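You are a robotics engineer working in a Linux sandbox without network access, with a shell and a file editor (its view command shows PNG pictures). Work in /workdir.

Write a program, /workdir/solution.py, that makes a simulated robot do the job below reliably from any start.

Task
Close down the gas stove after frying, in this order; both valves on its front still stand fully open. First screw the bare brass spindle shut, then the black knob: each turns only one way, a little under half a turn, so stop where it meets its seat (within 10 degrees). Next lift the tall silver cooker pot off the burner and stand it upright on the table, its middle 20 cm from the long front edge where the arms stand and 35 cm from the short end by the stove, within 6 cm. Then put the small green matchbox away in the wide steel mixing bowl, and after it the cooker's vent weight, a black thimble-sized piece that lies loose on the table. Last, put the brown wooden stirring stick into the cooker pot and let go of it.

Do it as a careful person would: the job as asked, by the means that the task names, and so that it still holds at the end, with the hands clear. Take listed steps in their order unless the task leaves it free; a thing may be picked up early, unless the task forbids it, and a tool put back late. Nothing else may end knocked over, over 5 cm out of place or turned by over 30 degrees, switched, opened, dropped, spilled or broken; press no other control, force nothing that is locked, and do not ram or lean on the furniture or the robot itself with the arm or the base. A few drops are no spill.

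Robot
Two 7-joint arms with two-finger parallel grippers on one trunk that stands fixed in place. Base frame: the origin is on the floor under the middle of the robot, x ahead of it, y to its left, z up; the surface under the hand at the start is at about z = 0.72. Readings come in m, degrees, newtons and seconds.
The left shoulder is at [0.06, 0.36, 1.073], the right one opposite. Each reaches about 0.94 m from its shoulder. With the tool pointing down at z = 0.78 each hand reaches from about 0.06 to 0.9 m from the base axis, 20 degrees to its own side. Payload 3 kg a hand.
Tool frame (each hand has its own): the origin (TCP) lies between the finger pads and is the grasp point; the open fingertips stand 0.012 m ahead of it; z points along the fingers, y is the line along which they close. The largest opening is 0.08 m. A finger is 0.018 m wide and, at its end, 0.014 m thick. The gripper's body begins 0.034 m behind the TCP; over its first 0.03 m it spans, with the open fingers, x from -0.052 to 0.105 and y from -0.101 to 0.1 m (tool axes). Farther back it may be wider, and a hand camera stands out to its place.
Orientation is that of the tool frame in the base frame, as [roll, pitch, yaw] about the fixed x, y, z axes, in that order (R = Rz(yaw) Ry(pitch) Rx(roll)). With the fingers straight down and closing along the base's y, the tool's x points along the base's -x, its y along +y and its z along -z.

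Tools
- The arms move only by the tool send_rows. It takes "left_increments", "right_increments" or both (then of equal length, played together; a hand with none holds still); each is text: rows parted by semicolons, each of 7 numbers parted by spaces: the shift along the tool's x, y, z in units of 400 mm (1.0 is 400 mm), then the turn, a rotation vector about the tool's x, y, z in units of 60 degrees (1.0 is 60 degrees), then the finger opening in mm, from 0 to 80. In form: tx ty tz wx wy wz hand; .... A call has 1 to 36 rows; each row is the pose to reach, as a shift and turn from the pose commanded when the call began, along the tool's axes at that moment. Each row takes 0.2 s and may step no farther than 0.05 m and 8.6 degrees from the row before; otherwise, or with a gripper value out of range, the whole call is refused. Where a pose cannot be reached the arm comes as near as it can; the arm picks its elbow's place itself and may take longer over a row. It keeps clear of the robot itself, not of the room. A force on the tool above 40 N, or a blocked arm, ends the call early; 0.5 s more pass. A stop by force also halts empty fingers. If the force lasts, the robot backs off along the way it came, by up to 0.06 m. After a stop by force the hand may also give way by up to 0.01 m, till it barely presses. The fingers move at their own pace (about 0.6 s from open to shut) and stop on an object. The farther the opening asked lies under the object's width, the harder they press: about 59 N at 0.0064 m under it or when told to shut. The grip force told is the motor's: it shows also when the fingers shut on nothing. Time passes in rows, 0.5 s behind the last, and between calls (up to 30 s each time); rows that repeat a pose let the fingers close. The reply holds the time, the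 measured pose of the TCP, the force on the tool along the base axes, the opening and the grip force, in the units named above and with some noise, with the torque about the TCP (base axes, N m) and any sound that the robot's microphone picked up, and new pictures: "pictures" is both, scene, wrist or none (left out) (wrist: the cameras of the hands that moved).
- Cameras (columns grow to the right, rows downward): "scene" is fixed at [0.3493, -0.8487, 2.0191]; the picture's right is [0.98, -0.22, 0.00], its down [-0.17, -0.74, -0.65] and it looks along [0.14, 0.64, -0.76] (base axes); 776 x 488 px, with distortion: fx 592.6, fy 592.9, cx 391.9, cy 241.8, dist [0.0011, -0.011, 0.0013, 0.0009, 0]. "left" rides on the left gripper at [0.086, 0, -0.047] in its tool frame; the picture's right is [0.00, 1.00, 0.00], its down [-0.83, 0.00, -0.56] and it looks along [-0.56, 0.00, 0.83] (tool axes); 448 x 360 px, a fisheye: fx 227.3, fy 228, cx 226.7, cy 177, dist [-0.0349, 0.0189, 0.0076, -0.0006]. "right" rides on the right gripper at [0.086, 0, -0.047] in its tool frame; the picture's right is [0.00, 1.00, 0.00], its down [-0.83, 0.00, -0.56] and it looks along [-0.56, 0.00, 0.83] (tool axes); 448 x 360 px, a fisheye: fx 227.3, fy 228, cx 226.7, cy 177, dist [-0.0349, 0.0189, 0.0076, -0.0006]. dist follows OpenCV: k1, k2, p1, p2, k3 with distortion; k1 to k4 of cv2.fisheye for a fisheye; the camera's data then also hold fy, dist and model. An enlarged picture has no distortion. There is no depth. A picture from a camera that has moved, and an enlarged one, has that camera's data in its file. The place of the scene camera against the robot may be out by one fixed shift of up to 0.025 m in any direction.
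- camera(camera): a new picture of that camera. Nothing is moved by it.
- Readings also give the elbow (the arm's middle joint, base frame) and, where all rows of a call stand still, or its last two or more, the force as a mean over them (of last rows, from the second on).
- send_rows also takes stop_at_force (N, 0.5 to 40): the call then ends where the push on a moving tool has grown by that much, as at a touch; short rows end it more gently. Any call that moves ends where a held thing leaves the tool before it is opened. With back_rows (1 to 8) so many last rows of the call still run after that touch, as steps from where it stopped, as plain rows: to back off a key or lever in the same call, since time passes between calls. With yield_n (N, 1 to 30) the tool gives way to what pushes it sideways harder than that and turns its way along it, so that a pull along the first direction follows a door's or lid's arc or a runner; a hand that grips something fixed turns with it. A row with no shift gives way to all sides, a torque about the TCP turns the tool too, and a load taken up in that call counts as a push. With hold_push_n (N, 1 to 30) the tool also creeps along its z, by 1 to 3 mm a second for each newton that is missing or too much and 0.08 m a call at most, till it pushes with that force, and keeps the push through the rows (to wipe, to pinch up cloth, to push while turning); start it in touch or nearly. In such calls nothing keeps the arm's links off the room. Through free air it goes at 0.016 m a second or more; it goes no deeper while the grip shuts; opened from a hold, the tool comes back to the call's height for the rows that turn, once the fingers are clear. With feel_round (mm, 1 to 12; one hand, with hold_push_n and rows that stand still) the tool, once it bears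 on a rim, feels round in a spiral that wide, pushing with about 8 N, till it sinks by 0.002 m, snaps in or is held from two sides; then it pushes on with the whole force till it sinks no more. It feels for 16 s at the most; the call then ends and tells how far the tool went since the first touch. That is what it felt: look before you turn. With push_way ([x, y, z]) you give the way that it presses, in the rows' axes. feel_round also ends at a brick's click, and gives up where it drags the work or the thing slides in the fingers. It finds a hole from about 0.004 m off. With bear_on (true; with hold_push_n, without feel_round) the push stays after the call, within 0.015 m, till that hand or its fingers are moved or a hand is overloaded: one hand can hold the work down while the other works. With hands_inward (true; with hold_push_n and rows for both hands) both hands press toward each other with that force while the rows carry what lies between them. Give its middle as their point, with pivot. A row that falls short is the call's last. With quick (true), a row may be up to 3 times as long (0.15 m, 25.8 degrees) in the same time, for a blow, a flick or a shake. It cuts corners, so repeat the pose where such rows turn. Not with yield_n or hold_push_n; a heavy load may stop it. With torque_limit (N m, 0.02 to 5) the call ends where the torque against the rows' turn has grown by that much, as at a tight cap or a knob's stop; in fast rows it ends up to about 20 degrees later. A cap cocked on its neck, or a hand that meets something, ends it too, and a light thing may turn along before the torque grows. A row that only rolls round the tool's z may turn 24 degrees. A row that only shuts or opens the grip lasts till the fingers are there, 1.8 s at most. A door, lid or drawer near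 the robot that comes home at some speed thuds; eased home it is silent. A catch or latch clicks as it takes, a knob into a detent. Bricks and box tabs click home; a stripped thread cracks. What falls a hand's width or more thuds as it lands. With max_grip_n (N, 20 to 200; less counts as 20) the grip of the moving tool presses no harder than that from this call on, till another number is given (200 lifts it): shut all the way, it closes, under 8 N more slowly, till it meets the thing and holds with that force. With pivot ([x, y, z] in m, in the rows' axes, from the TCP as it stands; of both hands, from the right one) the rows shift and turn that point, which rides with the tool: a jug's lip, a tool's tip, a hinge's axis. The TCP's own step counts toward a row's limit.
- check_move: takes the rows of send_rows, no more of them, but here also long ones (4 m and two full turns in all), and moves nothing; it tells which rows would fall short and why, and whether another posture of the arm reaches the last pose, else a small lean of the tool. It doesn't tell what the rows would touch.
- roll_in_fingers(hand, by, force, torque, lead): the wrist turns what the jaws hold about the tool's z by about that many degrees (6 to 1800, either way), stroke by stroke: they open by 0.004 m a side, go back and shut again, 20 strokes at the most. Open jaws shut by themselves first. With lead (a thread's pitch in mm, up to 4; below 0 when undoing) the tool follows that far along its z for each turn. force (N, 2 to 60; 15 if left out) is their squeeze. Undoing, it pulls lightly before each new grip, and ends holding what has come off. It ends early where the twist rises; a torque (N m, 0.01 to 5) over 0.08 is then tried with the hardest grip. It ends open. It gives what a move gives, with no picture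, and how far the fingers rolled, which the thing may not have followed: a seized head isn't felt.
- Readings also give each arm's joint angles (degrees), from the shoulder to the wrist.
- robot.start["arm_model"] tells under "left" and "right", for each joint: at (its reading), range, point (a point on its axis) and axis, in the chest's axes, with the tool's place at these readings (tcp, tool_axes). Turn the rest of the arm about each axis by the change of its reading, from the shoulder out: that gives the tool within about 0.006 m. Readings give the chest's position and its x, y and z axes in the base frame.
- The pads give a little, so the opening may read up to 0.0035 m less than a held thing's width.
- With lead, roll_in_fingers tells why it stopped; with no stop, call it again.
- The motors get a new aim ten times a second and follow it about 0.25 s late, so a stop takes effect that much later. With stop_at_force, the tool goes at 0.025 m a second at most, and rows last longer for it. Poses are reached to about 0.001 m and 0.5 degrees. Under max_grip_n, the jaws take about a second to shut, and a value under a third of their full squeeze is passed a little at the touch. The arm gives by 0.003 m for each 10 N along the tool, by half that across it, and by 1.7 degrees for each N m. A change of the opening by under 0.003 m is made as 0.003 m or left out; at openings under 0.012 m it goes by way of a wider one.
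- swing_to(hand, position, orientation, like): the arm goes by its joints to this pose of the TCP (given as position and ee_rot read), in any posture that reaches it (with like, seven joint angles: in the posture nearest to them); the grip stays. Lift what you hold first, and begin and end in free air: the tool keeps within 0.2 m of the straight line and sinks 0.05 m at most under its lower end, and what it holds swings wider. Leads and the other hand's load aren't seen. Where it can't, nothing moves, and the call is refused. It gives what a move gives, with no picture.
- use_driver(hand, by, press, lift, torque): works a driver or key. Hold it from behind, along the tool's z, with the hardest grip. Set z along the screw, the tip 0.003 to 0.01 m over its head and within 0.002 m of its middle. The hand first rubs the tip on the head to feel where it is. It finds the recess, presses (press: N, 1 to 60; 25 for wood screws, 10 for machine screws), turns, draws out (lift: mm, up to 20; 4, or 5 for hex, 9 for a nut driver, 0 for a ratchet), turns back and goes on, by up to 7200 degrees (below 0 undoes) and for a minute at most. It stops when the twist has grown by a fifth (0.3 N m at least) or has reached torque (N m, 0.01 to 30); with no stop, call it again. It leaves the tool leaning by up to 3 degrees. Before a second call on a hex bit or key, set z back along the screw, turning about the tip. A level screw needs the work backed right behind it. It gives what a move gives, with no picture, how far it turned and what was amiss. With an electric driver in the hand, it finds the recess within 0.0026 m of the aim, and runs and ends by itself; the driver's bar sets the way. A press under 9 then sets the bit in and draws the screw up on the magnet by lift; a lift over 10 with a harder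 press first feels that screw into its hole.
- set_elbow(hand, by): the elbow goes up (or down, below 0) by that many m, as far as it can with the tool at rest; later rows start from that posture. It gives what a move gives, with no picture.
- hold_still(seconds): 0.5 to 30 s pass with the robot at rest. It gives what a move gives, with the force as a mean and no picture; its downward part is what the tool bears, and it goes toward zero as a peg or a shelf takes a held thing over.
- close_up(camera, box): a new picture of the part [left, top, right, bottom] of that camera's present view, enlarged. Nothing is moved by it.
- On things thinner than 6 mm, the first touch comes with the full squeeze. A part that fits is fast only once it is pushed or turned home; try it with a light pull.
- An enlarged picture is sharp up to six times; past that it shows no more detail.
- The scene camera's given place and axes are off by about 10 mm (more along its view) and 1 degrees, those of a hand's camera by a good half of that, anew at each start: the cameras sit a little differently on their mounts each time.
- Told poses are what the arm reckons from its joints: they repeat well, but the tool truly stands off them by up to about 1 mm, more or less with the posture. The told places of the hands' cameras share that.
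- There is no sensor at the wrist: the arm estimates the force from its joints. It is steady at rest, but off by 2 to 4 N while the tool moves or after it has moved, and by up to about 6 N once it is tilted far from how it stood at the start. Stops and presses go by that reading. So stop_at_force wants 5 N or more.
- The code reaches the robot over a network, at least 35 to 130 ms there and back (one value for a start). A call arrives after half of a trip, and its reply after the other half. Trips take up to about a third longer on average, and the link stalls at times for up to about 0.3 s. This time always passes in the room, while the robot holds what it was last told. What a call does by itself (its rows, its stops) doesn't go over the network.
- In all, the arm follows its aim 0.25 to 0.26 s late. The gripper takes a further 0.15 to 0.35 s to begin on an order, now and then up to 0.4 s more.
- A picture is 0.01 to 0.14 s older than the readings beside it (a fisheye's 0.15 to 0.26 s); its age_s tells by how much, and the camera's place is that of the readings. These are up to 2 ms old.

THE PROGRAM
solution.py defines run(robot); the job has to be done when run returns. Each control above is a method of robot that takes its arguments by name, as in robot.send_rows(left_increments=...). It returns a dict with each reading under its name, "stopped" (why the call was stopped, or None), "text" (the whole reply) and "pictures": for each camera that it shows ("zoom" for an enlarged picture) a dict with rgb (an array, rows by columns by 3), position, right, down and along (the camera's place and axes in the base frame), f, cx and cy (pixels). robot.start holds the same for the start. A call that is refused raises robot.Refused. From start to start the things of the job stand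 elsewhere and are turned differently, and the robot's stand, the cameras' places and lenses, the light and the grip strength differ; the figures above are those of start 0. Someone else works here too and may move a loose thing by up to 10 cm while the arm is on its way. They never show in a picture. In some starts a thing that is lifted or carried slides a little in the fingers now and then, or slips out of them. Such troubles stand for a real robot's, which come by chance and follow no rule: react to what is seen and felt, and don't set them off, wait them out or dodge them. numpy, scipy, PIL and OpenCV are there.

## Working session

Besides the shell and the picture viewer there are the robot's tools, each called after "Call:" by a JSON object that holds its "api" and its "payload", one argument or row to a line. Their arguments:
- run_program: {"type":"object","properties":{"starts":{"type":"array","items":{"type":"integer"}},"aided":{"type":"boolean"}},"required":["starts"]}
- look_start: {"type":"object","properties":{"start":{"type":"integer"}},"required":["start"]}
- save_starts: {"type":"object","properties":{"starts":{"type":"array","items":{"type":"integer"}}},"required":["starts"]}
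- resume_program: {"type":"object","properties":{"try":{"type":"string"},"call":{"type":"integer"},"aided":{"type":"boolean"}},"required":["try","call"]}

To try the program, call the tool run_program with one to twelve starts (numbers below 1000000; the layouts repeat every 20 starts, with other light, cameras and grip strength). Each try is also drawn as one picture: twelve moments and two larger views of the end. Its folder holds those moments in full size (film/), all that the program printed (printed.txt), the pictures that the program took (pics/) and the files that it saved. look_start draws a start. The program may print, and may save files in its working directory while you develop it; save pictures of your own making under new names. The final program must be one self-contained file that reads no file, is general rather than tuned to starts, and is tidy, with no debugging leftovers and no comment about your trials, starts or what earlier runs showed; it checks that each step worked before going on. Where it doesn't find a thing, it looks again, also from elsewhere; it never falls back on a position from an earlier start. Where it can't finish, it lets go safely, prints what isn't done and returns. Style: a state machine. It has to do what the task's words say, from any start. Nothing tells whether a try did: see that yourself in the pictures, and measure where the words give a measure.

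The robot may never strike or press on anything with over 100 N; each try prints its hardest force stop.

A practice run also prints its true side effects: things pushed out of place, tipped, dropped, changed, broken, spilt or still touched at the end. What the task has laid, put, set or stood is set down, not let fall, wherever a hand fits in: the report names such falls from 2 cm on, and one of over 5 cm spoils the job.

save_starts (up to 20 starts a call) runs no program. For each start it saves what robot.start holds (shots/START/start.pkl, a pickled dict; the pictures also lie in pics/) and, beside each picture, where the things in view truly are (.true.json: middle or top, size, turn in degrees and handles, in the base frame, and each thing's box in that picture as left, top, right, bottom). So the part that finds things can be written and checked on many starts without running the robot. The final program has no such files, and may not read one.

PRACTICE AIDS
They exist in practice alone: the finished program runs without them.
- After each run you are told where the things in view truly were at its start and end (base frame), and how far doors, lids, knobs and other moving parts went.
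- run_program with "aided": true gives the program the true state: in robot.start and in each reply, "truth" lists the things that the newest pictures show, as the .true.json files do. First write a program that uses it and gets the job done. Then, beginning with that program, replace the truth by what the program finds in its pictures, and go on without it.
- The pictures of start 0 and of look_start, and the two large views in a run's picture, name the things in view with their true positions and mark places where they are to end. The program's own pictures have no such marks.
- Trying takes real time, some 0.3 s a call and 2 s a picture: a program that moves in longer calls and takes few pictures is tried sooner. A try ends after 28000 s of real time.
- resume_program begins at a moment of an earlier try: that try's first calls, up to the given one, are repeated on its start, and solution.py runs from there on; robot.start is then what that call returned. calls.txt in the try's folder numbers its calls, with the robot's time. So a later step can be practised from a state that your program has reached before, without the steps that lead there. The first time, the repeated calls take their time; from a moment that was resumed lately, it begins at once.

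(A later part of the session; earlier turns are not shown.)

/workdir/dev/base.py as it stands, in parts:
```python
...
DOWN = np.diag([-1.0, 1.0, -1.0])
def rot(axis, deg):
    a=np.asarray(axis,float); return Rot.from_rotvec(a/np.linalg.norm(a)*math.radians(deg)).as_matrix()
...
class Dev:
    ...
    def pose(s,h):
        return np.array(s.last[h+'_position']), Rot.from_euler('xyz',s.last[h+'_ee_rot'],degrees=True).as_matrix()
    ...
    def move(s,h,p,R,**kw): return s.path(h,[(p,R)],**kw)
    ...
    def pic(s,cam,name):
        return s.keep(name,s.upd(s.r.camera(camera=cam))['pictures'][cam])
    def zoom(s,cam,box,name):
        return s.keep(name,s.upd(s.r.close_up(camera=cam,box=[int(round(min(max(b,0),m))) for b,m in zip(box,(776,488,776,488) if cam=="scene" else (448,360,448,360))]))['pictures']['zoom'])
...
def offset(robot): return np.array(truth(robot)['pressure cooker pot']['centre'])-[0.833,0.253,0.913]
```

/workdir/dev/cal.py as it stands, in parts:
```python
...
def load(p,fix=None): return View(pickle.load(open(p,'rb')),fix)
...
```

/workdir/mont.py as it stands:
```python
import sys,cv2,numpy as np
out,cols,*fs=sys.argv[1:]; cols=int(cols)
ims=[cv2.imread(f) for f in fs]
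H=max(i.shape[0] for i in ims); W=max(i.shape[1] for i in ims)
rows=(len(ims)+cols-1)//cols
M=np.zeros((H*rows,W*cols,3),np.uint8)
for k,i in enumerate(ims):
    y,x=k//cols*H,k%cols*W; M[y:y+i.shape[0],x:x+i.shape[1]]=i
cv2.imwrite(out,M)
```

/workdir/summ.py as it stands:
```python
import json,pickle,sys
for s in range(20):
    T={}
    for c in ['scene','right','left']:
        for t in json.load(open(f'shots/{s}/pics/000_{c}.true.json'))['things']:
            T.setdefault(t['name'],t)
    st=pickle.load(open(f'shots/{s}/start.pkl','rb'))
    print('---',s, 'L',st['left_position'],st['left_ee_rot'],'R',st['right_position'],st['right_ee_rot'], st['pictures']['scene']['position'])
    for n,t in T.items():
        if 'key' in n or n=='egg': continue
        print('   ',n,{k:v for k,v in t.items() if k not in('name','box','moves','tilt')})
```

View /workdir/v/m.png

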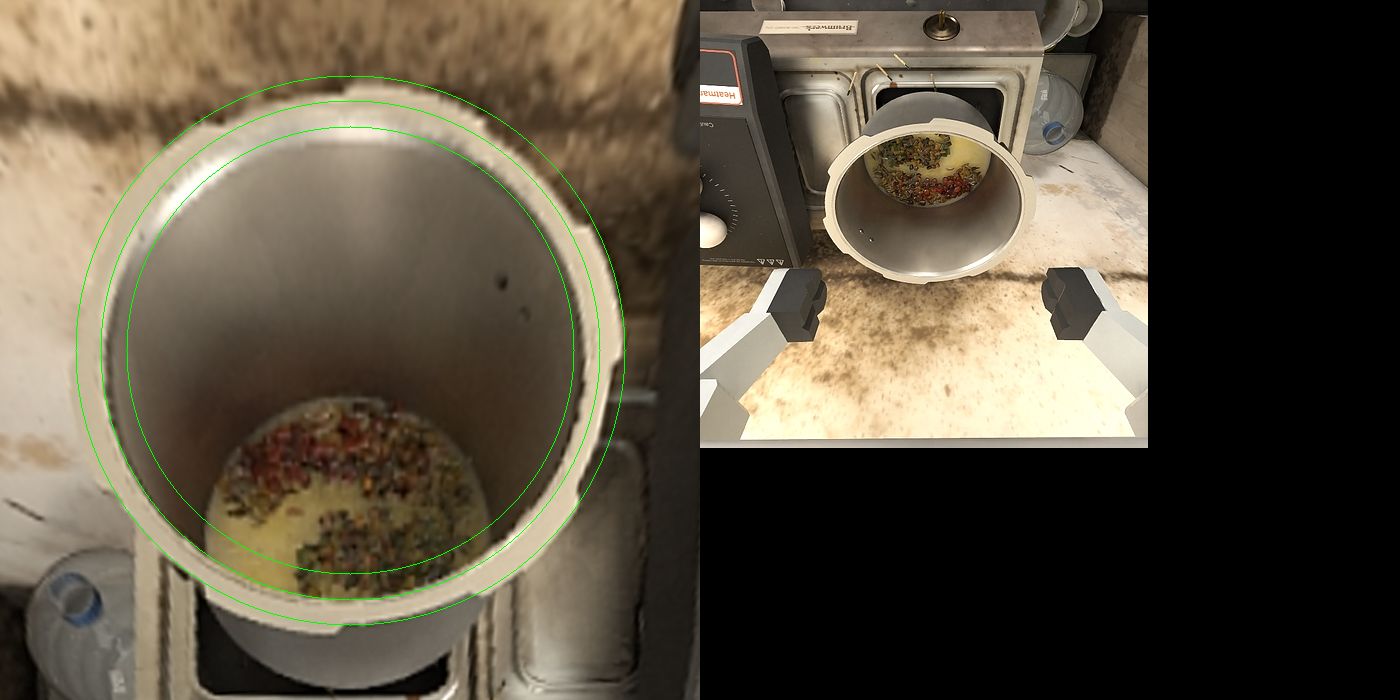

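```bash
cd /workdir; cat > dev/e8.py <<'EOF'
def thing(rep,name):
    T=rep['truth']; T=T['things'] if isinstance(T,dict) and 'things' in T else T
    return [{k:t[k] for k in ('centre','yaw','tilt') if k in t} for t in T if t['name']==name]
def run(robot):
    D=Dev(robot); h='left'; off=offset(robot); c=np.array([0.833,0.253,0.98])+off
    def pr(n,r):
        p,R=D.pose(h); q=p-D.cmd[h][0]
        print(n,np.round(q*1000,1),np.round(r[h+'_ee_rot'],1),'F',np.round(r[h+'_force'],1),np.round(r[h+'_torque'],2),r[h+'_opening'],np.round(r[h+'_joint angles']),thing(D.r.camera(camera='scene'),'pressure cooker pot'))
    D.move('right',[0.3,-0.45,1.15],DOWN)
    R=rot([0,0,1],-90)@DOWN; P=c+[-0.098,0,-0.024]
    pr('above',D.move(h,P+[0,0,0.1],R,grip=50)); D.pic(h,'above')
    pr('down',D.move(h,P,R,step=0.02)); D.pic(h,'down')
    pr('shut',D.move(h,P,R,grip=0,hold=5,sync=False)); D.pic(h,'shut')
    for dz in (0.01,0.03,0.06):
        pr(f'up{dz}',D.move(h,P+[0,0,dz],R,step=0.005,sync=False))
    D.pic(h,'up'); D.zoom('scene',[380,60,580,260],'ups')
    G=np.array([0.383,0.073,0.855])+off+[-0.098,0,-0.024]
    pr('over',D.move(h,[G[0],G[1],P[2]+0.06],R,step=0.02,sync=False)); D.pic('scene','over')
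    pr('low',D.move(h,G+[0,0,0.04],R,step=0.015,sync=False))
    for dz in (0.03,0.02,0.01,0.005,0,-0.003):
        pr(f'set{dz}',D.move(h,G+[0,0,dz],R,step=0.003,sync=False))
    pr('open',D.move(h,*D.cmd[h],grip=50,hold=5))
    pr('away',D.move(h,G+[0,0,0.15],R))
EOF
cat dev/base.py dev/e8.py > solution.py
```

```text
(no output)
```

Call:
{"api": "run_program", "payload": {
  "starts": [0],
  "aided": true
}}

```text
start 0: the program ran to its end; ended at 45 s after 39 calls; force stops 0; side effects: none; picture: runs/012_start0/film.png
truly, at the start (base frame, m): black gas knob middle [0.661, -0.092, 0.795], turned to 160.0 degrees (shut 0.0, open 160.0); pressure cooker pot middle [0.833, 0.253, 0.913], turned -90.0 degrees; cooking table top [0.535, -0.316, 0.72], turned -90.0 degrees; matchbox middle [0.572, 0.228, 0.727], turned -42.0 degrees; steel mixing bowl middle [0.272, -0.136, 0.751], turned 73.0 degrees; cooker vent weight middle [0.279, -0.287, 0.729], turned 101.0 degrees; wooden stirring stick middle [0.303, 0.286, 0.724], turned 175.0 degrees; plus key middle [0.703, -0.107, 0.9], slid to -0.0 (shut 0.0, open 0.002); power key middle [0.694, -0.147, 0.898], slid to -0.0 (shut 0.0, open 0.002); minus key middle [0.709, -0.017, 0.9], slid to -0.0 (shut 0.0, open 0.002); blue jar lid middle [0.598, -0.189, 0.838], turned -90.0 degrees; egg middle [0.824, -0.102, 0.927], turned 169.0 degrees; egg middle [0.83, -0.048, 0.927], turned 22.0 degrees
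truly, at the end (base frame, m): brass gas spindle middle [0.661, 0.272, 0.795], turned to 160.0 degrees (shut 0.0, open 160.0); black gas knob middle [0.661, -0.092, 0.795], turned to 160.0 degrees (shut 0.0, open 160.0); pressure cooker pot middle [0.381, 0.072, 0.788], turned -90.0 degrees; cooking table top [0.535, -0.316, 0.72], turned -90.0 degrees; matchbox middle [0.572, 0.228, 0.727], turned -42.0 degrees; steel mixing bowl middle [0.272, -0.136, 0.751], turned 73.0 degrees; cooker vent weight middle [0.279, -0.287, 0.729], turned 101.0 degrees; wooden stirring stick middle [0.303, 0.286, 0.724], turned 175.0 degrees; eggshell half middle [0.576, -0.061, 0.732], turned 110.0 degrees; eggshell half middle [0.529, -0.141, 0.732], turned -150.0 degrees; matchbox tray middle [0.572, 0.228, 0.726], slid to 0.0 (shut 0.0, open 0.036); eggshell half middle [0.563, -0.107, 0.732], turned 160.0 degrees; dry peel flake middle [0.606, 0.168, 0.721], turned -60.0 degrees; blue jar lid middle [0.598, -0.189, 0.838], turned -90.0 degrees; dry peel flake middle [0.607, 0.198, 0.721], turned -10.0 degrees; eggshell half middle [0.623, -0.041, 0.732], turned -40.0 degrees
truly, parts that move: black gas knob turns from 0 (shut) to 160 (open) degrees: 160 at the start, 160 to 160 on the way, 160 at the end; plus key slides from 0 (shut) to 2 (open) mm: -0 at the start, -0 to -0 on the way, -0 at the end; power key slides from 0 (shut) to 2 (open) mm: -0 at the start, -0 to -0 on the way, -0 at the end; minus key slides from 0 (shut) to 2 (open) mm: -0 at the start, -0 to -0 on the way, -0 at the end; brass gas spindle turns from 0 (shut) to 160 (open) degrees: 160 at the start, 160 to 160 on the way, 160 at the end; matchbox tray slides from 0 (shut) to 36 (open) mm: 0 at the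 start, 0 to 0 on the way, 0 at the end
'centre': [0.832, 0.253, 0.913], 'yaw': -90.0, 'tilt': 0}]
up0.01 [-0.8  0.5 -3.4] [-178.7   -0.2   90. ] F [ 0.9  1.3 -8.1] [-0.14  0.79 -0.04] 0.0047 [  5.  30.   5.  92.  -3.  59. -79.] [{'centre': [0.829, 0.252, 0.915], 'yaw': -90.0, 'tilt': 2}]
up0.03 [-0.5  0.1 -0.2] [-179.8    0.    89.9] F [ 0.8 -0.2 -9. ] [ 0.01  0.91 -0.08] 0.0047 [  5.  28.   5.  92.  -3.  60. -80.] [{'centre': [0.83, 0.252, 0.94], 'yaw': -91.0, 'tilt': 2}]
up0.06 [-0.2 -0.1  0.1] [-179.8    0.    89.9] F [ 1.3  0.3 -9.1] [ 0.02  1.01 -0.1 ] 0.0047 [  5.  26.   5.  90.  -2.  64. -80.] [{'centre': [0.83, 0.252, 0.969], 'yaw': -91.0, 'tilt': 2}]
over [0.2 0.6 0. ] [-179.8    0.    89.9] F [ 0.9 -0.6 -9.2] [ 0.09  1.11 -0.03] 0.0047 [ 28. -31.  24. 156.  15.  54. -50.] [{'centre': [0.38, 0.073, 0.969], 'yaw': -90.0, 'tilt': 2}]
low [ 0.5 -0.2  0.3] [-179.8    0.    89.9] F [ 0.9 -1.5 -8.3] [ 0.17  0.85 -0.13] 0.0048 [ 24.  -7.  30. 162.   9.  24. -45.] [{'centre': [0.38, 0.072, 0.825], 'yaw': -91.0, 'tilt': 2}]
set0.03 [ 0.8 -0.1 -0.1] [-179.8    0.    89.9] F [ 1.6  1.7 -7.7] [-0.17  1.09  0.09] 0.0048 [ 23.  -5.  31. 162.   7.  22. -43.] [{'centre': [0.38, 0.072, 0.814], 'yaw': -91.0, 'tilt': 2}]
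set0.02 [ 0.8 -0.5 -0.7] [-179.8    0.    89.9] F [ 0.6 -1.1 -7.9] [ 0.07  0.87 -0.05] 0.0048 [ 22.  -2.  31. 162.   4.  20. -41.] [{'centre': [0.38, 0.072, 0.804], 'yaw': -90.0, 'tilt': 2}]
set0.01 [ 0.2  0.5 -0.3] [-179.8    0.    89.9] F [ 1.1  0.4 -8.3] [0.04 0.97 0.08] 0.0048 [ 20.   0.  31. 162.   0.  18. -39.] [{'centre': [0.38, 0.073, 0.794], 'yaw': -90.0, 'tilt': 2}]
set0.005 [ 0.9  0.1 -0.6] [179.9   0.   89.8] F [ 0.7 -0.6 -8.3] [ 0.04  0.9  -0.09] 0.0047 [ 20.   1.  31. 162.  -3.  16. -36.] [{'centre': [0.381, 0.072, 0.79], 'yaw': -91.0, 'tilt': 1}]
set0 [-0.   0.6  0.6] [179.5  -0.1  89.8] F [-0.5 -0.8 -4.6] [0.15 0.46 0.  ] 0.0046 [ 20.   2.  31. 162.  -6.  15. -34.] [{'centre': [0.381, 0.073, 0.788], 'yaw': -91.0, 'tilt': 0}]
set-0.003 [0.9 0.2 2.8] [179.3   0.   89.9] F [2.9 0.3 2.8] [ 0.56  0.43 -0.01] 0.0046 [ 20.   3.  31. 162.  -7.  15. -33.] [{'centre': [0.382, 0.073, 0.788], 'yaw': -90.0, 'tilt': 0}]
open [-0.6  0.1  2. ] [179.8   0.   90.2] F [ 0.6 -0.3 -0.4] [-0.01  0.07 -0.04] 0.0504 [ 20.   3.  31. 162.  -6.  15. -34.] [{'centre': [0.381, 0.072, 0.788], 'yaw': -90.0, 'tilt': 0}]
away [-0.5  0.7 -0.2] [179.8   0.   90.1] F [ 1.3 -0.4 -0.7] [-0.02  0.14  0.01] 0.0504 [ 27. -28.  27. 158.  16.  48. -50.] [{'centre': [0.381, 0.072, 0.788], 'yaw': -90.0, 'tilt': 0}]
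```

View /workdir/runs/012_start0/film.png

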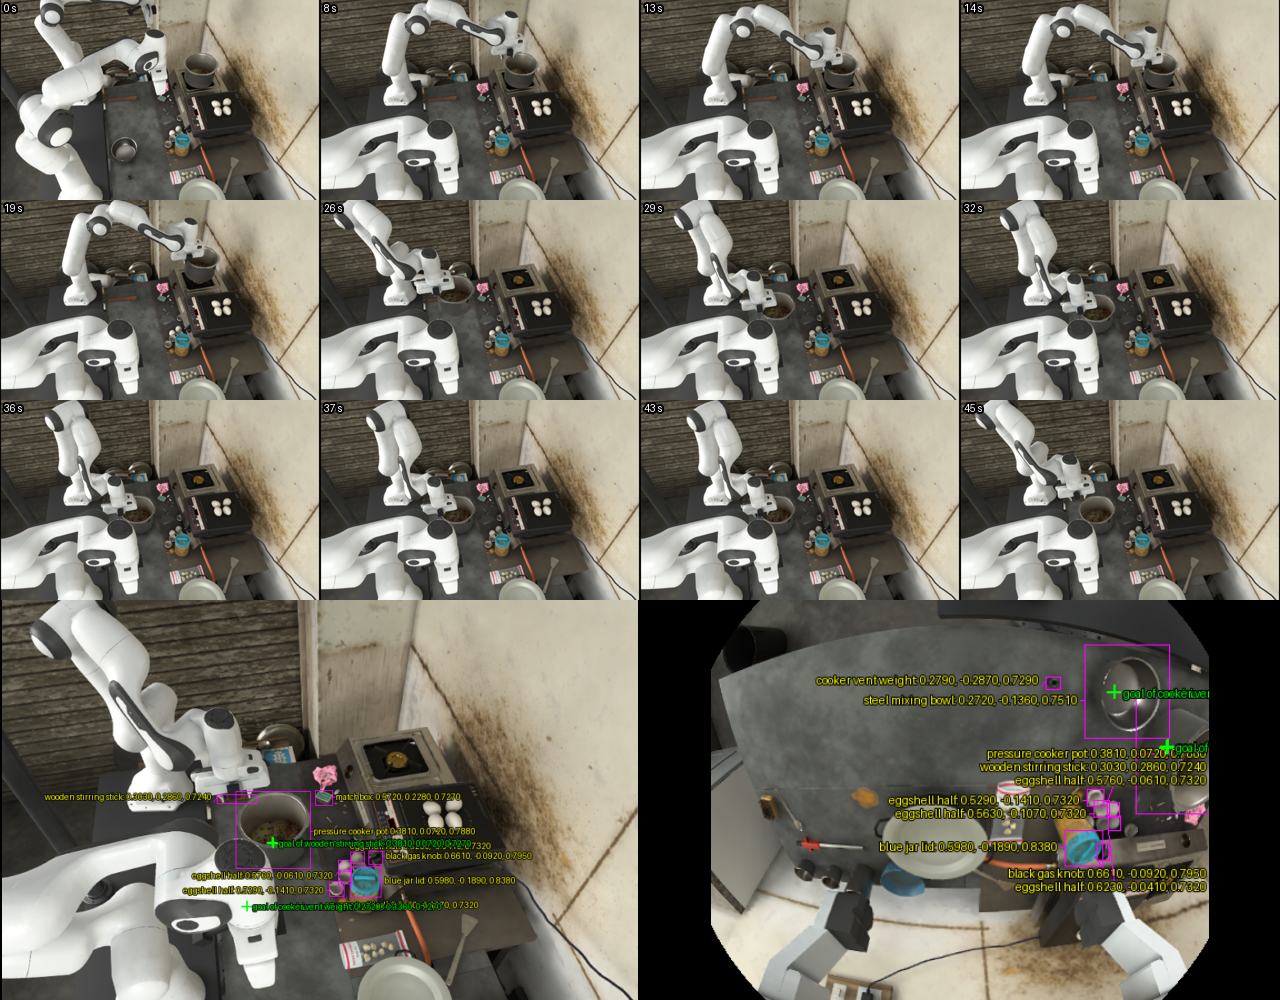

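```bash
cd /workdir; head -4 runs/012_start0/printed.txt | cut -c1-250; python - <<'EOF'
import pickle
st=pickle.load(open('shots/0/start.pkl','rb'))
for h in ('left','right'): print(st['arm_model'][h]['range'])
EOF
python summ.py | grep -E "^---|bowl|weight|stick|table" | cut -c1-130 | sed -e "s/'size'[^]]*],//" -e "s/'foot_top.*//" -e "s/'centre': //" | cut -c1-100 | paste - - - - - | sed -e 's/L \[.*\]\s*cooking/ /' -e 's/  */ /g' | cut -c1-330
```

```text
above [ 0.   0.6 -0.1] [180.   -0.3  89.9] F [ 1.3  0.7 -0.1] [-0.01  0.19 -0.05] 0.05 [  5.  25.   4.  86.  -2.  69. -80.] [{'centre': [0.833, 0.253, 0.913], 'yaw': -90.0, 'tilt': 0}]
down [-0.5  0.2  0.2] [180.   -0.3  90. ] F [1.1 0.4 0.5] [0.   0.2  0.09] 0.05 [  5.  30.   5.  94.  -3.  57. -79.] [{'centre': [0.833, 0.253, 0.913], 'yaw': -90.0, 'tilt': 0}]
shut [0.5 0.5 0.2] [179.6  -0.2  90.1] F [2.2 2.5 0.5] [ 0.   -0.18  0.11] 0.0047 [  5.  30.   4.  94.  -3.  56. -79.] [{'centre': [0.832, 0.253, 0.913], 'yaw': -90.0, 'tilt': 0}]
up0.01 [-0.8  0.5 -3.4] [-178.7   -0.2   90. ] F [ 0.9  1.3 -8.1] [-0.14  0.79 -0.04] 0.0047 [  5.  30.   5.  92.  -3.  59. -79.] [{'centre': [0.829, 0.252, 0.915], 'yaw': -90.0, 'tilt': 2}]
[[-164.0, 164.0], [-99.0, 99.0], [-164.0, 164.0], [6.0, 174.0], [-164.0, 164.0], [-33.0, 179.0], [-209.0, 119.0]]
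[[-164.0, 164.0], [-99.0, 99.0], [-164.0, 164.0], [6.0, 174.0], [-164.0, 164.0], [-33.0, 179.0], [-209.0, 119.0]]
--- 0 L [0.5221, 0.4042, 1.2371] [-180.0, 0.0, -179.9] R [0.4794, -0.0771, 1.1949] [-180.0, 0.0, 179	 cooking table {'top': [0.535, -0.316, 0.72], 'yaw': -90.0}	 steel mixing bowl {[0.272, -0.136, 0.751], 'yaw': 73.0, 	 cooker vent weight {[0.279, -0.287, 0.729], 'yaw': 101.0, 	 wooden stirring stick {[0.303, 0.286, 0.724], 'yaw
--- 1 L [0.3452, 0.3024, 1.1327] [179.4, -1.6, 174.6] R [0.3453, -0.3031, 1.1317] [-179.3, -1.7, -17	 cooking table {'top': [0.535, -0.316, 0.72], 'yaw': -90.0}	 steel mixing bowl {[0.332, -0.146, 0.751], 'yaw': 29.0, 	 cooker vent weight {[0.407, -0.288, 0.729], 'yaw': 47.0, 	 wooden stirring stick {[0.248, 0.229, 0.724], 'yaw'
--- 2 L [0.4783, 0.3368, 1.2182] [-179.9, 0.1, -180.0] R [0.5143, -0.0964, 1.2321] [180.0, 0.0, -180	 cooking table {'top': [0.535, -0.266, 0.72], 'yaw': -90.0}	 steel mixing bowl {[0.266, -0.156, 0.751], 'yaw': -77.0, 	 cooker vent weight {[0.352, -0.298, 0.729], 'yaw': 17.0, 	 wooden stirring stick {[0.353, 0.25, 0.724], 'yaw'
--- 3 L [0.5447, 0.3538, 1.2798] [180.0, 0.1, -180.0] R [0.5461, -0.2234, 1.2117] [180.0, 0.0, 180.0	 cooking table {'top': [0.535, -0.316, 0.72], 'yaw': -90.0}	 steel mixing bowl {[0.342, -0.322, 0.751], 'yaw': -109.0, 	 cooker vent weight {[0.477, -0.345, 0.729], 'yaw': -28.0, 	 wooden stirring stick {[0.388, 0.252, 0.724], 'y
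--- 4 L [0.554, 0.391, 1.1937] [180.0, 0.0, 180.0] R [0.6178, -0.23, 1.2228] [-180.0, 0.0, 180.0] [ 	 cooking table {'top': [0.585, -0.316, 0.72], 'yaw': -90.0}	 steel mixing bowl {[0.374, -0.16, 0.751], 'yaw': 131.0, 	 cooker vent weight {[0.479, -0.481, 0.729], 'yaw': -130.0, 	 wooden stirring stick {[0.377, 0.35, 0.724], 'yaw
--- 5 L [0.4136, 0.3575, 1.285] [-180.0, -0.1, -179.9] R [0.4848, -0.0151, 1.2853] [-179.9, 0.0, 179	 cooking table {'top': [0.535, -0.266, 0.72], 'yaw': -90.0}	 steel mixing bowl {[0.384, -0.086, 0.751], 'yaw': -21.0, 	 cooker vent weight {[0.207, -0.218, 0.729], 'yaw': 91.0, 	 wooden stirring stick {[0.283, 0.35, 0.724], 'yaw'
--- 6 L [0.5154, 0.3896, 1.2795] [-180.0, 0.0, 180.0] R [0.4714, -0.1137, 1.2249] [-180.0, 0.0, 179.	 cooking table {'top': [0.535, -0.316, 0.72], 'yaw': -90.0}	 steel mixing bowl {[0.26, -0.195, 0.751], 'yaw': 1.0, 	 cooker vent weight {[0.398, -0.281, 0.729], 'yaw': 27.0, 	 wooden stirring stick {[0.479, 0.405, 0.724], 'yaw': 
--- 7 L [0.5564, 0.3136, 1.2196] [-180.0, 0.0, -180.0] R [0.5437, -0.1397, 1.274] [179.9, -0.1, -179	 cooking table {'top': [0.635, -0.316, 0.72], 'yaw': -90.0}	 steel mixing bowl {[0.479, -0.133, 0.751], 'yaw': -166.0, 	 cooker vent weight {[0.336, -0.401, 0.729], 'yaw': 74.0, 	 wooden stirring stick {[0.375, 0.404, 0.724], 'ya
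--- 8 table {'top': [0.635, -0.216, 0.72], 'yaw': -90.0}	 steel mixing bowl {[0.349, -0.121, 0.751], 'yaw': -8.0, 	 cooker vent weight {[0.288, -0.287, 0.729], 'yaw': -108.0, 	 wooden stirring stick {[0.523, 0.441, 0.724], 'yaw': 19.0, 
--- 9 table {'top': [0.585, -0.266, 0.72], 'yaw': -90.0}	 steel mixing bowl {[0.339, -0.097, 0.751], 'yaw': -177.0, 	 cooker vent weight {[0.436, -0.419, 0.729], 'yaw': 45.0, 	 wooden stirring stick {[0.343, 0.299, 0.724], 'yaw': -158.0, 
--- 10 L [0.4126, 0.3174, 1.2597] [180.0, 0.1, 179.9] R [0.4773, -0.0859, 1.2232] [-180.0, 0.1, 180.	 cooking table {'top': [0.535, -0.266, 0.72], 'yaw': -90.0}	 steel mixing bowl {[0.255, -0.089, 0.751], 'yaw': 25.0, 	 cooker vent weight {[0.509, -0.2, 0.729], 'yaw': 41.0, 	 wooden stirring stick {[0.388, 0.427, 0.724], 'yaw': 
--- 11 L [0.5905, 0.3163, 1.2274] [-180.0, 0.0, -180.0] R [0.5883, -0.1504, 1.2013] [-180.0, 0.0, 17	 cooking table {'top': [0.585, -0.316, 0.72], 'yaw': -90.0}	 steel mixing bowl {[0.337, -0.162, 0.751], 'yaw': -178.0, 	 cooker vent weight {[0.296, -0.315, 0.729], 'yaw': 159.0, 	 wooden stirring stick {[0.374, 0.159, 0.724], 'y
--- 12 L [0.5852, 0.3667, 1.234] [180.0, 0.0, -180.0] R [0.4703, -0.1165, 1.2884] [180.0, 0.0, 179.9	 cooking table {'top': [0.535, -0.266, 0.72], 'yaw': -90.0}	 steel mixing bowl {[0.358, -0.136, 0.751], 'yaw': -15.0, 	 cooker vent weight {[0.473, -0.098, 0.729], 'yaw': -93.0, 	 wooden stirring stick {[0.376, 0.267, 0.724], 'ya
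--- 13 L [0.4738, 0.3896, 1.2499] [180.0, -0.2, 179.9] R [0.4821, -0.0567, 1.2851] [180.0, 0.0, -180	 cooking table {'top': [0.585, -0.266, 0.72], 'yaw': -90.0}	 steel mixing bowl {[0.384, -0.082, 0.751], 'yaw': 6.0, 	 cooker vent weight {[0.307, -0.284, 0.729], 'yaw': -48.0, 	 wooden stirring stick {[0.346, 0.259, 0.724], 'yaw'
--- 14 L [0.5501, 0.3879, 1.2195] [-180.0, 0.0, -180.0] R [0.6119, -0.1071, 1.2424] [-180.0, 0.0, 18	 cooking table {'top': [0.585, -0.266, 0.72], 'yaw': -90.0}	 steel mixing bowl {[0.314, -0.119, 0.751], 'yaw': -10.0, 	 cooker vent weight {[0.504, -0.349, 0.729], 'yaw': -6.0, 	 wooden stirring stick {[0.334, 0.302, 0.724], 'yaw
--- 15 L [0.5885, 0.2997, 1.1912] [-180.0, 0.0, 180.0] R [0.4569, -0.1639, 1.2916] [180.0, 0.0, -180	 cooking table {'top': [0.585, -0.316, 0.72], 'yaw': -90.0}	 steel mixing bowl {[0.358, -0.168, 0.751], 'yaw': -151.0, 	 cooker vent weight {[0.408, -0.397, 0.729], 'yaw': -101.0, 	 wooden stirring stick {[0.428, 0.198, 0.724], '
--- 16 L [0.5888, 0.2394, 1.1967] [180.0, 0.0, -180.0] R [0.5061, -0.1447, 1.2467] [-180.0, 0.1, 180	 cooking table {'top': [0.535, -0.366, 0.72], 'yaw': -90.0}	 steel mixing bowl {[0.361, -0.202, 0.751], 'yaw': -116.0, 	 cooker vent weight {[0.44, -0.511, 0.729], 'yaw': 106.0, 	 wooden stirring stick {[0.377, 0.125, 0.724], 'ya
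--- 17 L [0.4674, 0.3898, 1.2005] [-180.0, 0.0, 180.0] R [0.6319, -0.0857, 1.2183] [180.0, 0.0, 180.	 cooking table {'top': [0.585, -0.266, 0.72], 'yaw': -90.0}	 steel mixing bowl {[0.43, -0.11, 0.751], 'yaw': -90.0, 	 cooker vent weight {[0.441, -0.215, 0.729], 'yaw': 46.0, 	 wooden stirring stick {[0.369, 0.226, 0.724], 'yaw':
--- 18 L [0.5429, 0.3373, 1.2916] [180.0, 0.0, -180.0] R [0.5206, -0.1825, 1.204] [-180.0, 0.0, -180	 cooking table {'top': [0.535, -0.316, 0.72], 'yaw': -90.0}	 steel mixing bowl {[0.28, -0.371, 0.751], 'yaw': 90.0, 	 cooker vent weight {[0.469, -0.473, 0.729], 'yaw': 102.0, 	 wooden stirring stick {[0.452, 0.157, 0.724], 'yaw'
--- 19 L [0.5109, 0.2845, 1.2927] [180.0, 0.0, 179.9] R [0.5556, -0.1263, 1.2862] [180.0, 0.0, 180.0	 cooking table {'top': [0.585, -0.316, 0.72], 'yaw': -90.0}	 steel mixing bowl {[0.364, -0.157, 0.751], 'yaw': -170.0, 	 cooker vent weight {[0.437, -0.466, 0.729], 'yaw': 128.0, 	 wooden stirring stick {[0.463, 0.253, 0.724], 'y
```

```bash
cd /workdir; cat > dev/lay.py <<'EOF'
import json,numpy as np,cv2
def truth(s):
    T={}
    for c in ['scene','right','left']:
        for t in json.load(open(f'/workdir/shots/{s}/pics/000_{c}.true.json'))['things']: T.setdefault(t['name'],t)
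    return T
if __name__=='__main__':
  ims=[]
  for s in range(20):
    T=truth(s); off=np.array(T['cooking table']['top'][:2])-[0.535,-0.316]
    im=np.full((260,440,3),255,np.uint8); S=400
    px=lambda p:(int((0.5-p[1])*S),int((0.72-p[0])*S))
    cv2.rectangle(im,px((0.183,0.423)),px((0.887,-1)),(0,0,0),1); cv2.line(im,px((0.66,0.42)),px((0.66,-0.2)),(0,0,0),2)
    cv2.circle(im,px((0.383,0.073)),int(0.11*S),(0,160,0),1); cv2.circle(im,px((0.598,-0.189)),int(0.042*S),(200,100,0),-1)
    cv2.circle(im,px((0.572,0.228)),10,(0,200,0),-1); cv2.circle(im,px((0.598,0.32)),20,(200,100,255),-1)
    for p in [(0.529,-0.141),(0.568,-0.108),(0.572,-0.068),(0.615,-0.088),(0.617,-0.129),(0.618,-0.048),(0.642,0.025)]: cv2.circle(im,px(p),8,(150,150,150),1)
    c=lambda n:np.array(T[n]['centre'][:2])-off
    cv2.circle(im,px(c('steel mixing bowl')),int(0.073*S),(100,100,100),2); cv2.circle(im,px(c('cooker vent weight')),4,(0,0,0),-1)
    y=np.radians(T['wooden stirring stick']['yaw']); d=np.array([np.cos(y),np.sin(y)])*0.1; k=c('wooden stirring stick')
    cv2.line(im,px(k-d),px(k+d),(30,90,180),8); cv2.circle(im,px(k+d),3,(0,0,255),-1)
    cv2.putText(im,f'{s} {off.round(2)}',(5,250),0,0.5,(0,0,0)); ims.append(im)
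  cv2.imwrite('v/m.png',np.vstack([np.hstack(ims[i:i+4]) for i in range(0,20,4)]))
EOF
python dev/lay.py
```

```text
(no output)
```

View /workdir/v/m.png

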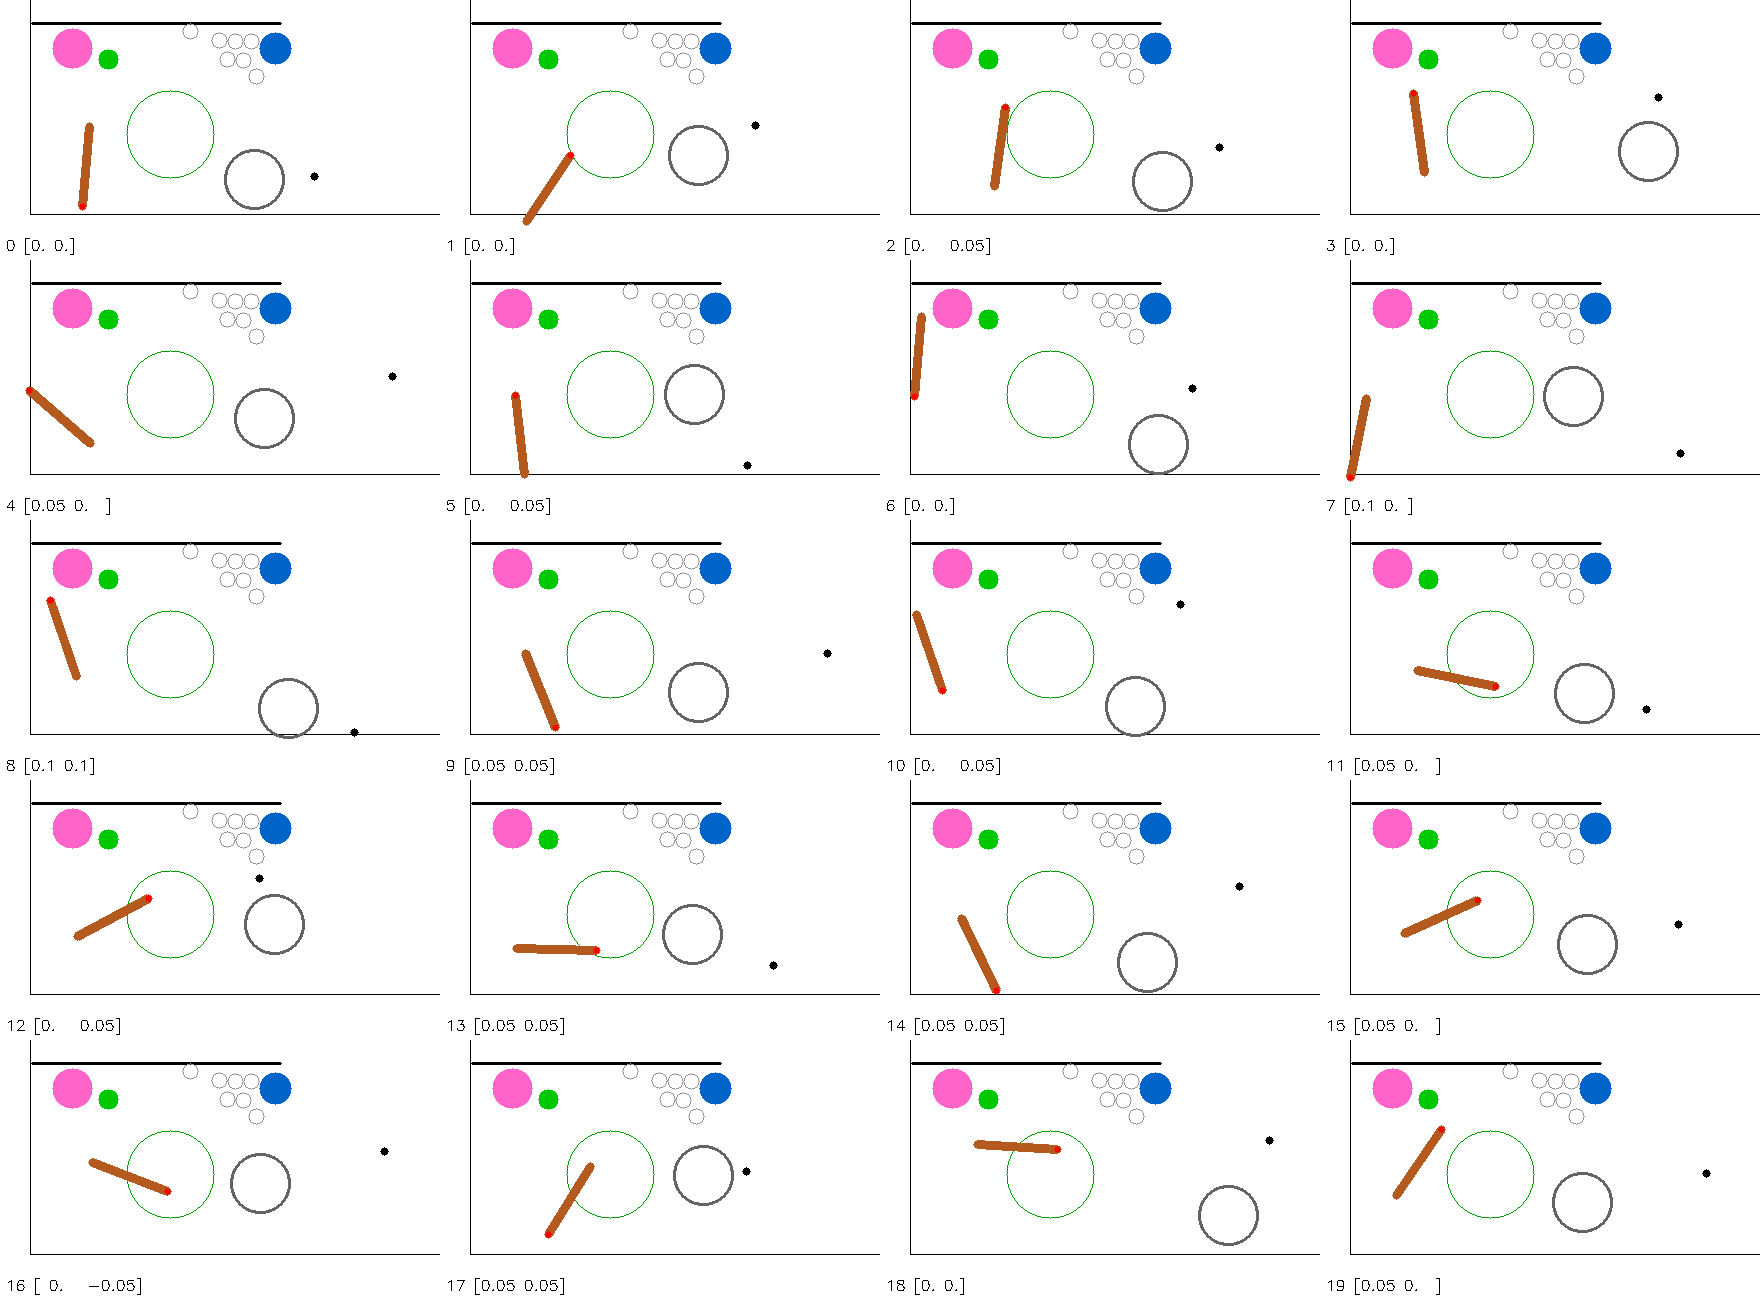

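```bash
cd /workdir
cat dev/fing.py; python mont.py v/m.png 3 runs/004_start1/left80_-1.png runs/004_start1/left80_1.png runs/004_start1/leftboth.png runs/004_start1/left20_-1.png runs/004_start1/left20_1.png runs/004_start1/right80_1.png; python -c "
import cv2; i=cv2.imread('v/m.png'); cv2.imwrite('v/m.png',cv2.resize(i,None,fx=1.4,fy=1.4,interpolation=cv2.INTER_CUBIC))"
```

```text
import sys; sys.path.insert(0,'dev')
from cal import *
from scipy.ndimage import map_coordinates
R0='runs/004_start1/'
def tool(p,h):
    pic=pickle.load(open(p,'rb')); st=pic['state']
    return View(pic),np.array(st[h+'_position']),Rot.from_euler('xyz',st[h+'_ee_rot'],degrees=True).as_matrix()
# camera in the tool frame, as told
CAMR=np.stack([[0,1,0],[-0.8264,0,-0.5631],[-0.5631,0,0.8264]],1); CAMP=np.array([0.086,0,-0.047])
def inhand(p):
    v=load(p); v.told_pos=CAMP.copy(); v.told_R=Rot.from_matrix(CAMR).as_matrix(); v.correct(np.zeros(6)); return v
import glob
acc=[]
for f in glob.glob('runs/003_start1/left?.pkl')+glob.glob('runs/003_start1/right?.pkl'):
    h='left' if 'left' in f else 'right'; v,P,R=tool(f,h); acc.append(np.r_[R.T@(v.pos-P),R.T@v.R[:,2]])
print(np.mean(acc,0)*1000,np.std(acc,0)*1000)
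obs={(80,-1):dict(A=(371,16),B=(337,83),C=(368,127),D=(177,185),E=(305,84),F=(349,16),G=(260,185),H=(310,231),I=(409,127),J=(117,277),K=(219,276),L=(296,275),M=(345,83),N=(298,219)),
(50,-1):dict(A=(344,2),B=(321,78),C=(348,128),D=(166,188),E=(289,79),F=(320,3),G=(256,192),H=(294,243),I=(391,127),J=(112,296),K=(226,295),L=(286,294),M=(329,78)),
(20,-1):dict(B=(308,77),C=(328,132),D=(158,200),E=(276,78),G=(264,202),H=(287,262),I=(374,131),J=(120,316),K=(247,315),L=(284,314),M=(317,77)),
(80,1):dict(A=(105,13),B=(144,80),C=(109,125),D=(307,175),E=(176,80),F=(128,13),G=(230,181),H=(174,230),I=(68,125),J=(381,271),K=(277,272),L=(190,273),M=(136,80)),
(50,1):dict(A=(133,1),B=(161,76),C=(131,127),D=(323,185),E=(192,76),G=(238,189),H=(189,242),I=(88,126),J=(385,290),K=(272,291),L=(202,292),M=(153,76)),
(20,1):dict(B=(185,76),C=(162,132),D=(344,197),E=(217,76),G=(242,201),H=(209,263),I=(116,131),J=(393,314),K=(263,315),L=(215,315),M=(176,76))}
V={k:inhand(R0+f'left{k[0]}_{k[1]}.pkl') for k in obs}
names='ABCDEFGHIJKLM'
def res(x):
    fix=x[:6]; M=dict(zip(names,x[6:].reshape(-1,3))); r=[]
    for (g,s),o in obs.items():
        v=V[g,s]; v.correct(fix)
        for n,p in o.items():
            if n in M: q=M[n]; r+=list(v.project(np.array([q[0],s*(q[1]+g/2000),q[2]]))-p)
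    r+=[(M['B'][0]+M['C'][0])*1e4,(M['A'][2]-0.012)*1e4,(M['A'][0]-M['B'][0])*1e3,(fix[3]-np.radians(-0.35))*1e4]
    return np.array(r)
o=least_squares(res,np.r_[np.zeros(6),np.tile([0.005,0.01,-0.005],len(names))],x_scale=0.001,loss='soft_l1')
print(o.x[:3]*1000,np.degrees(o.x[3:6]),np.abs(res(o.x)).mean())
for n,q in zip(names,o.x[6:].reshape(-1,3)): print(n,q*1000)
```

View /workdir/v/m.png

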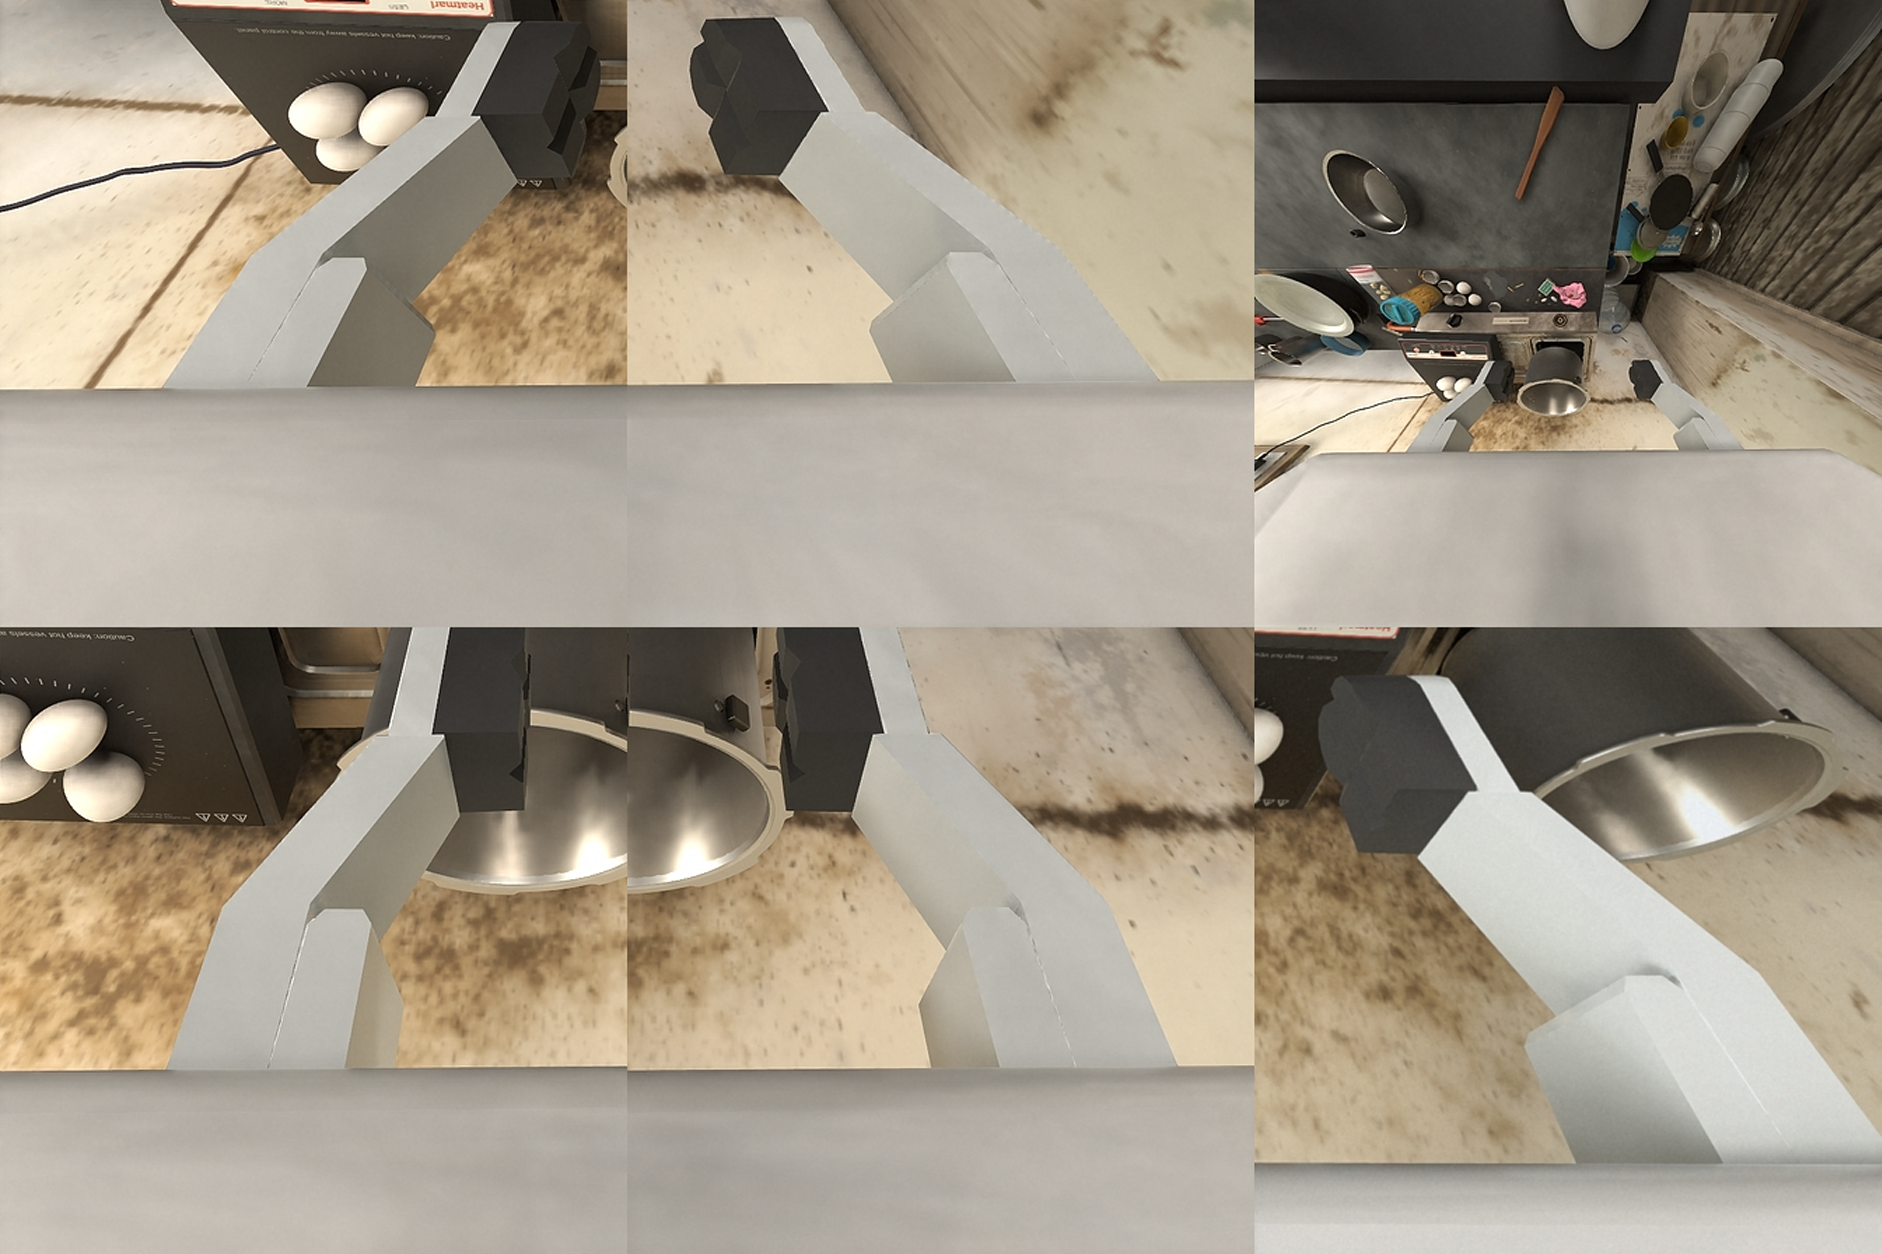

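```bash
cd /workdir; ls runs/012_start0/pics | head -20; cat runs/012_start0/pics/$(ls runs/012_start0/pics | grep left | grep json | head -2 | tail -1); echo; cat runs/012_start0/pics/$(ls runs/012_start0/pics | grep -i zoom | grep json | head -1); echo; head -12 runs/012_start0/calls.txt | cut -c1-200; du -sh runs; df -h . | tail -1; python - <<'EOF'
import pickle
st=pickle.load(open('shots/0/start.pkl','rb'))
print({k:(type(v).__name__) for k,v in st.items()}); print({k:v for k,v in st['pictures']['left'].items() if k!='rgb'})
EOF
```

```text
000_left.json
000_left.png
000_right.json
000_right.png
000_scene.json
000_scene.png
004_scene.json
004_scene.png
005_left.json
005_left.png
007_scene.json
007_scene.png
008_left.json
008_left.png
010_scene.json
010_scene.png
011_left.json
011_left.png
013_scene.json
013_scene.png
{"position": [0.7351, 0.3401, 1.1041], "right": [1.0, -0.0021, -0.0003], "down": [-0.0015, -0.8291, 0.5591], "along": [-0.0014, -0.5591, -0.8291], "f": 227.3, "cx": 226.7, "cy": 177.0, "fy": 228.0, "dist": [-0.0349, 0.0189, 0.0076, -0.0006], "model": "fisheye", "age_s": 0.183}
{"position": [0.3493, -0.8487, 2.0191], "right": [0.9758, -0.2185, 0.0], "down": [-0.1659, -0.7409, -0.6508], "along": [0.1422, 0.6351, -0.7592], "f": 1443.0, "cx": 173.4, "cy": 443.1, "age_s": 0.112}
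1 3.6 s send_rows
2 7.6 s send_rows
3 7.8 s camera
4 7.9 s camera
5 9.8 s send_rows
6 9.9 s camera
7 10.1 s camera
8 12.7 s send_rows
9 12.9 s camera
10 13.1 s camera
11 14.3 s send_rows
12 14.4 s camera
378M	runs
/dev/vda        252G  1.8G   80G   3% /
{'stopped': 'NoneType', 'text': 'str', 'time_s': 'float', 'left_position': 'list', 'left_ee_rot': 'list', 'left_force': 'list', 'left_torque': 'list', 'left_opening': 'float', 'left_gripper_force': 'float', 'left_joint angles': 'list', 'left_elbow': 'list', 'right_position': 'list', 'right_ee_rot': 'list', 'right_force': 'list', 'right_torque': 'list', 'right_opening': 'float', 'right_gripper_force': 'float', 'right_joint angles': 'list', 'right_elbow': 'list', 'chest position': 'list', 'chest axes': 'list', 'pictures': 'dict', 'arm_model': 'dict'}
{'position': array([0.436 , 0.4051, 1.2846]), 'right': array([-4.e-04,  1.e+00, -1.e-04]), 'down': array([8.264e-01, 4.000e-04, 5.631e-01]), 'along': array([ 5.631e-01,  2.000e-04, -8.264e-01]), 'f': 227.3, 'cx': 226.7, 'cy': 177.0, 'fy': 228.0, 'dist': array([-0.0349,  0.0189,  0.0076, -0.0006]), 'model': 'fisheye', 'age_s': 0.18}
```

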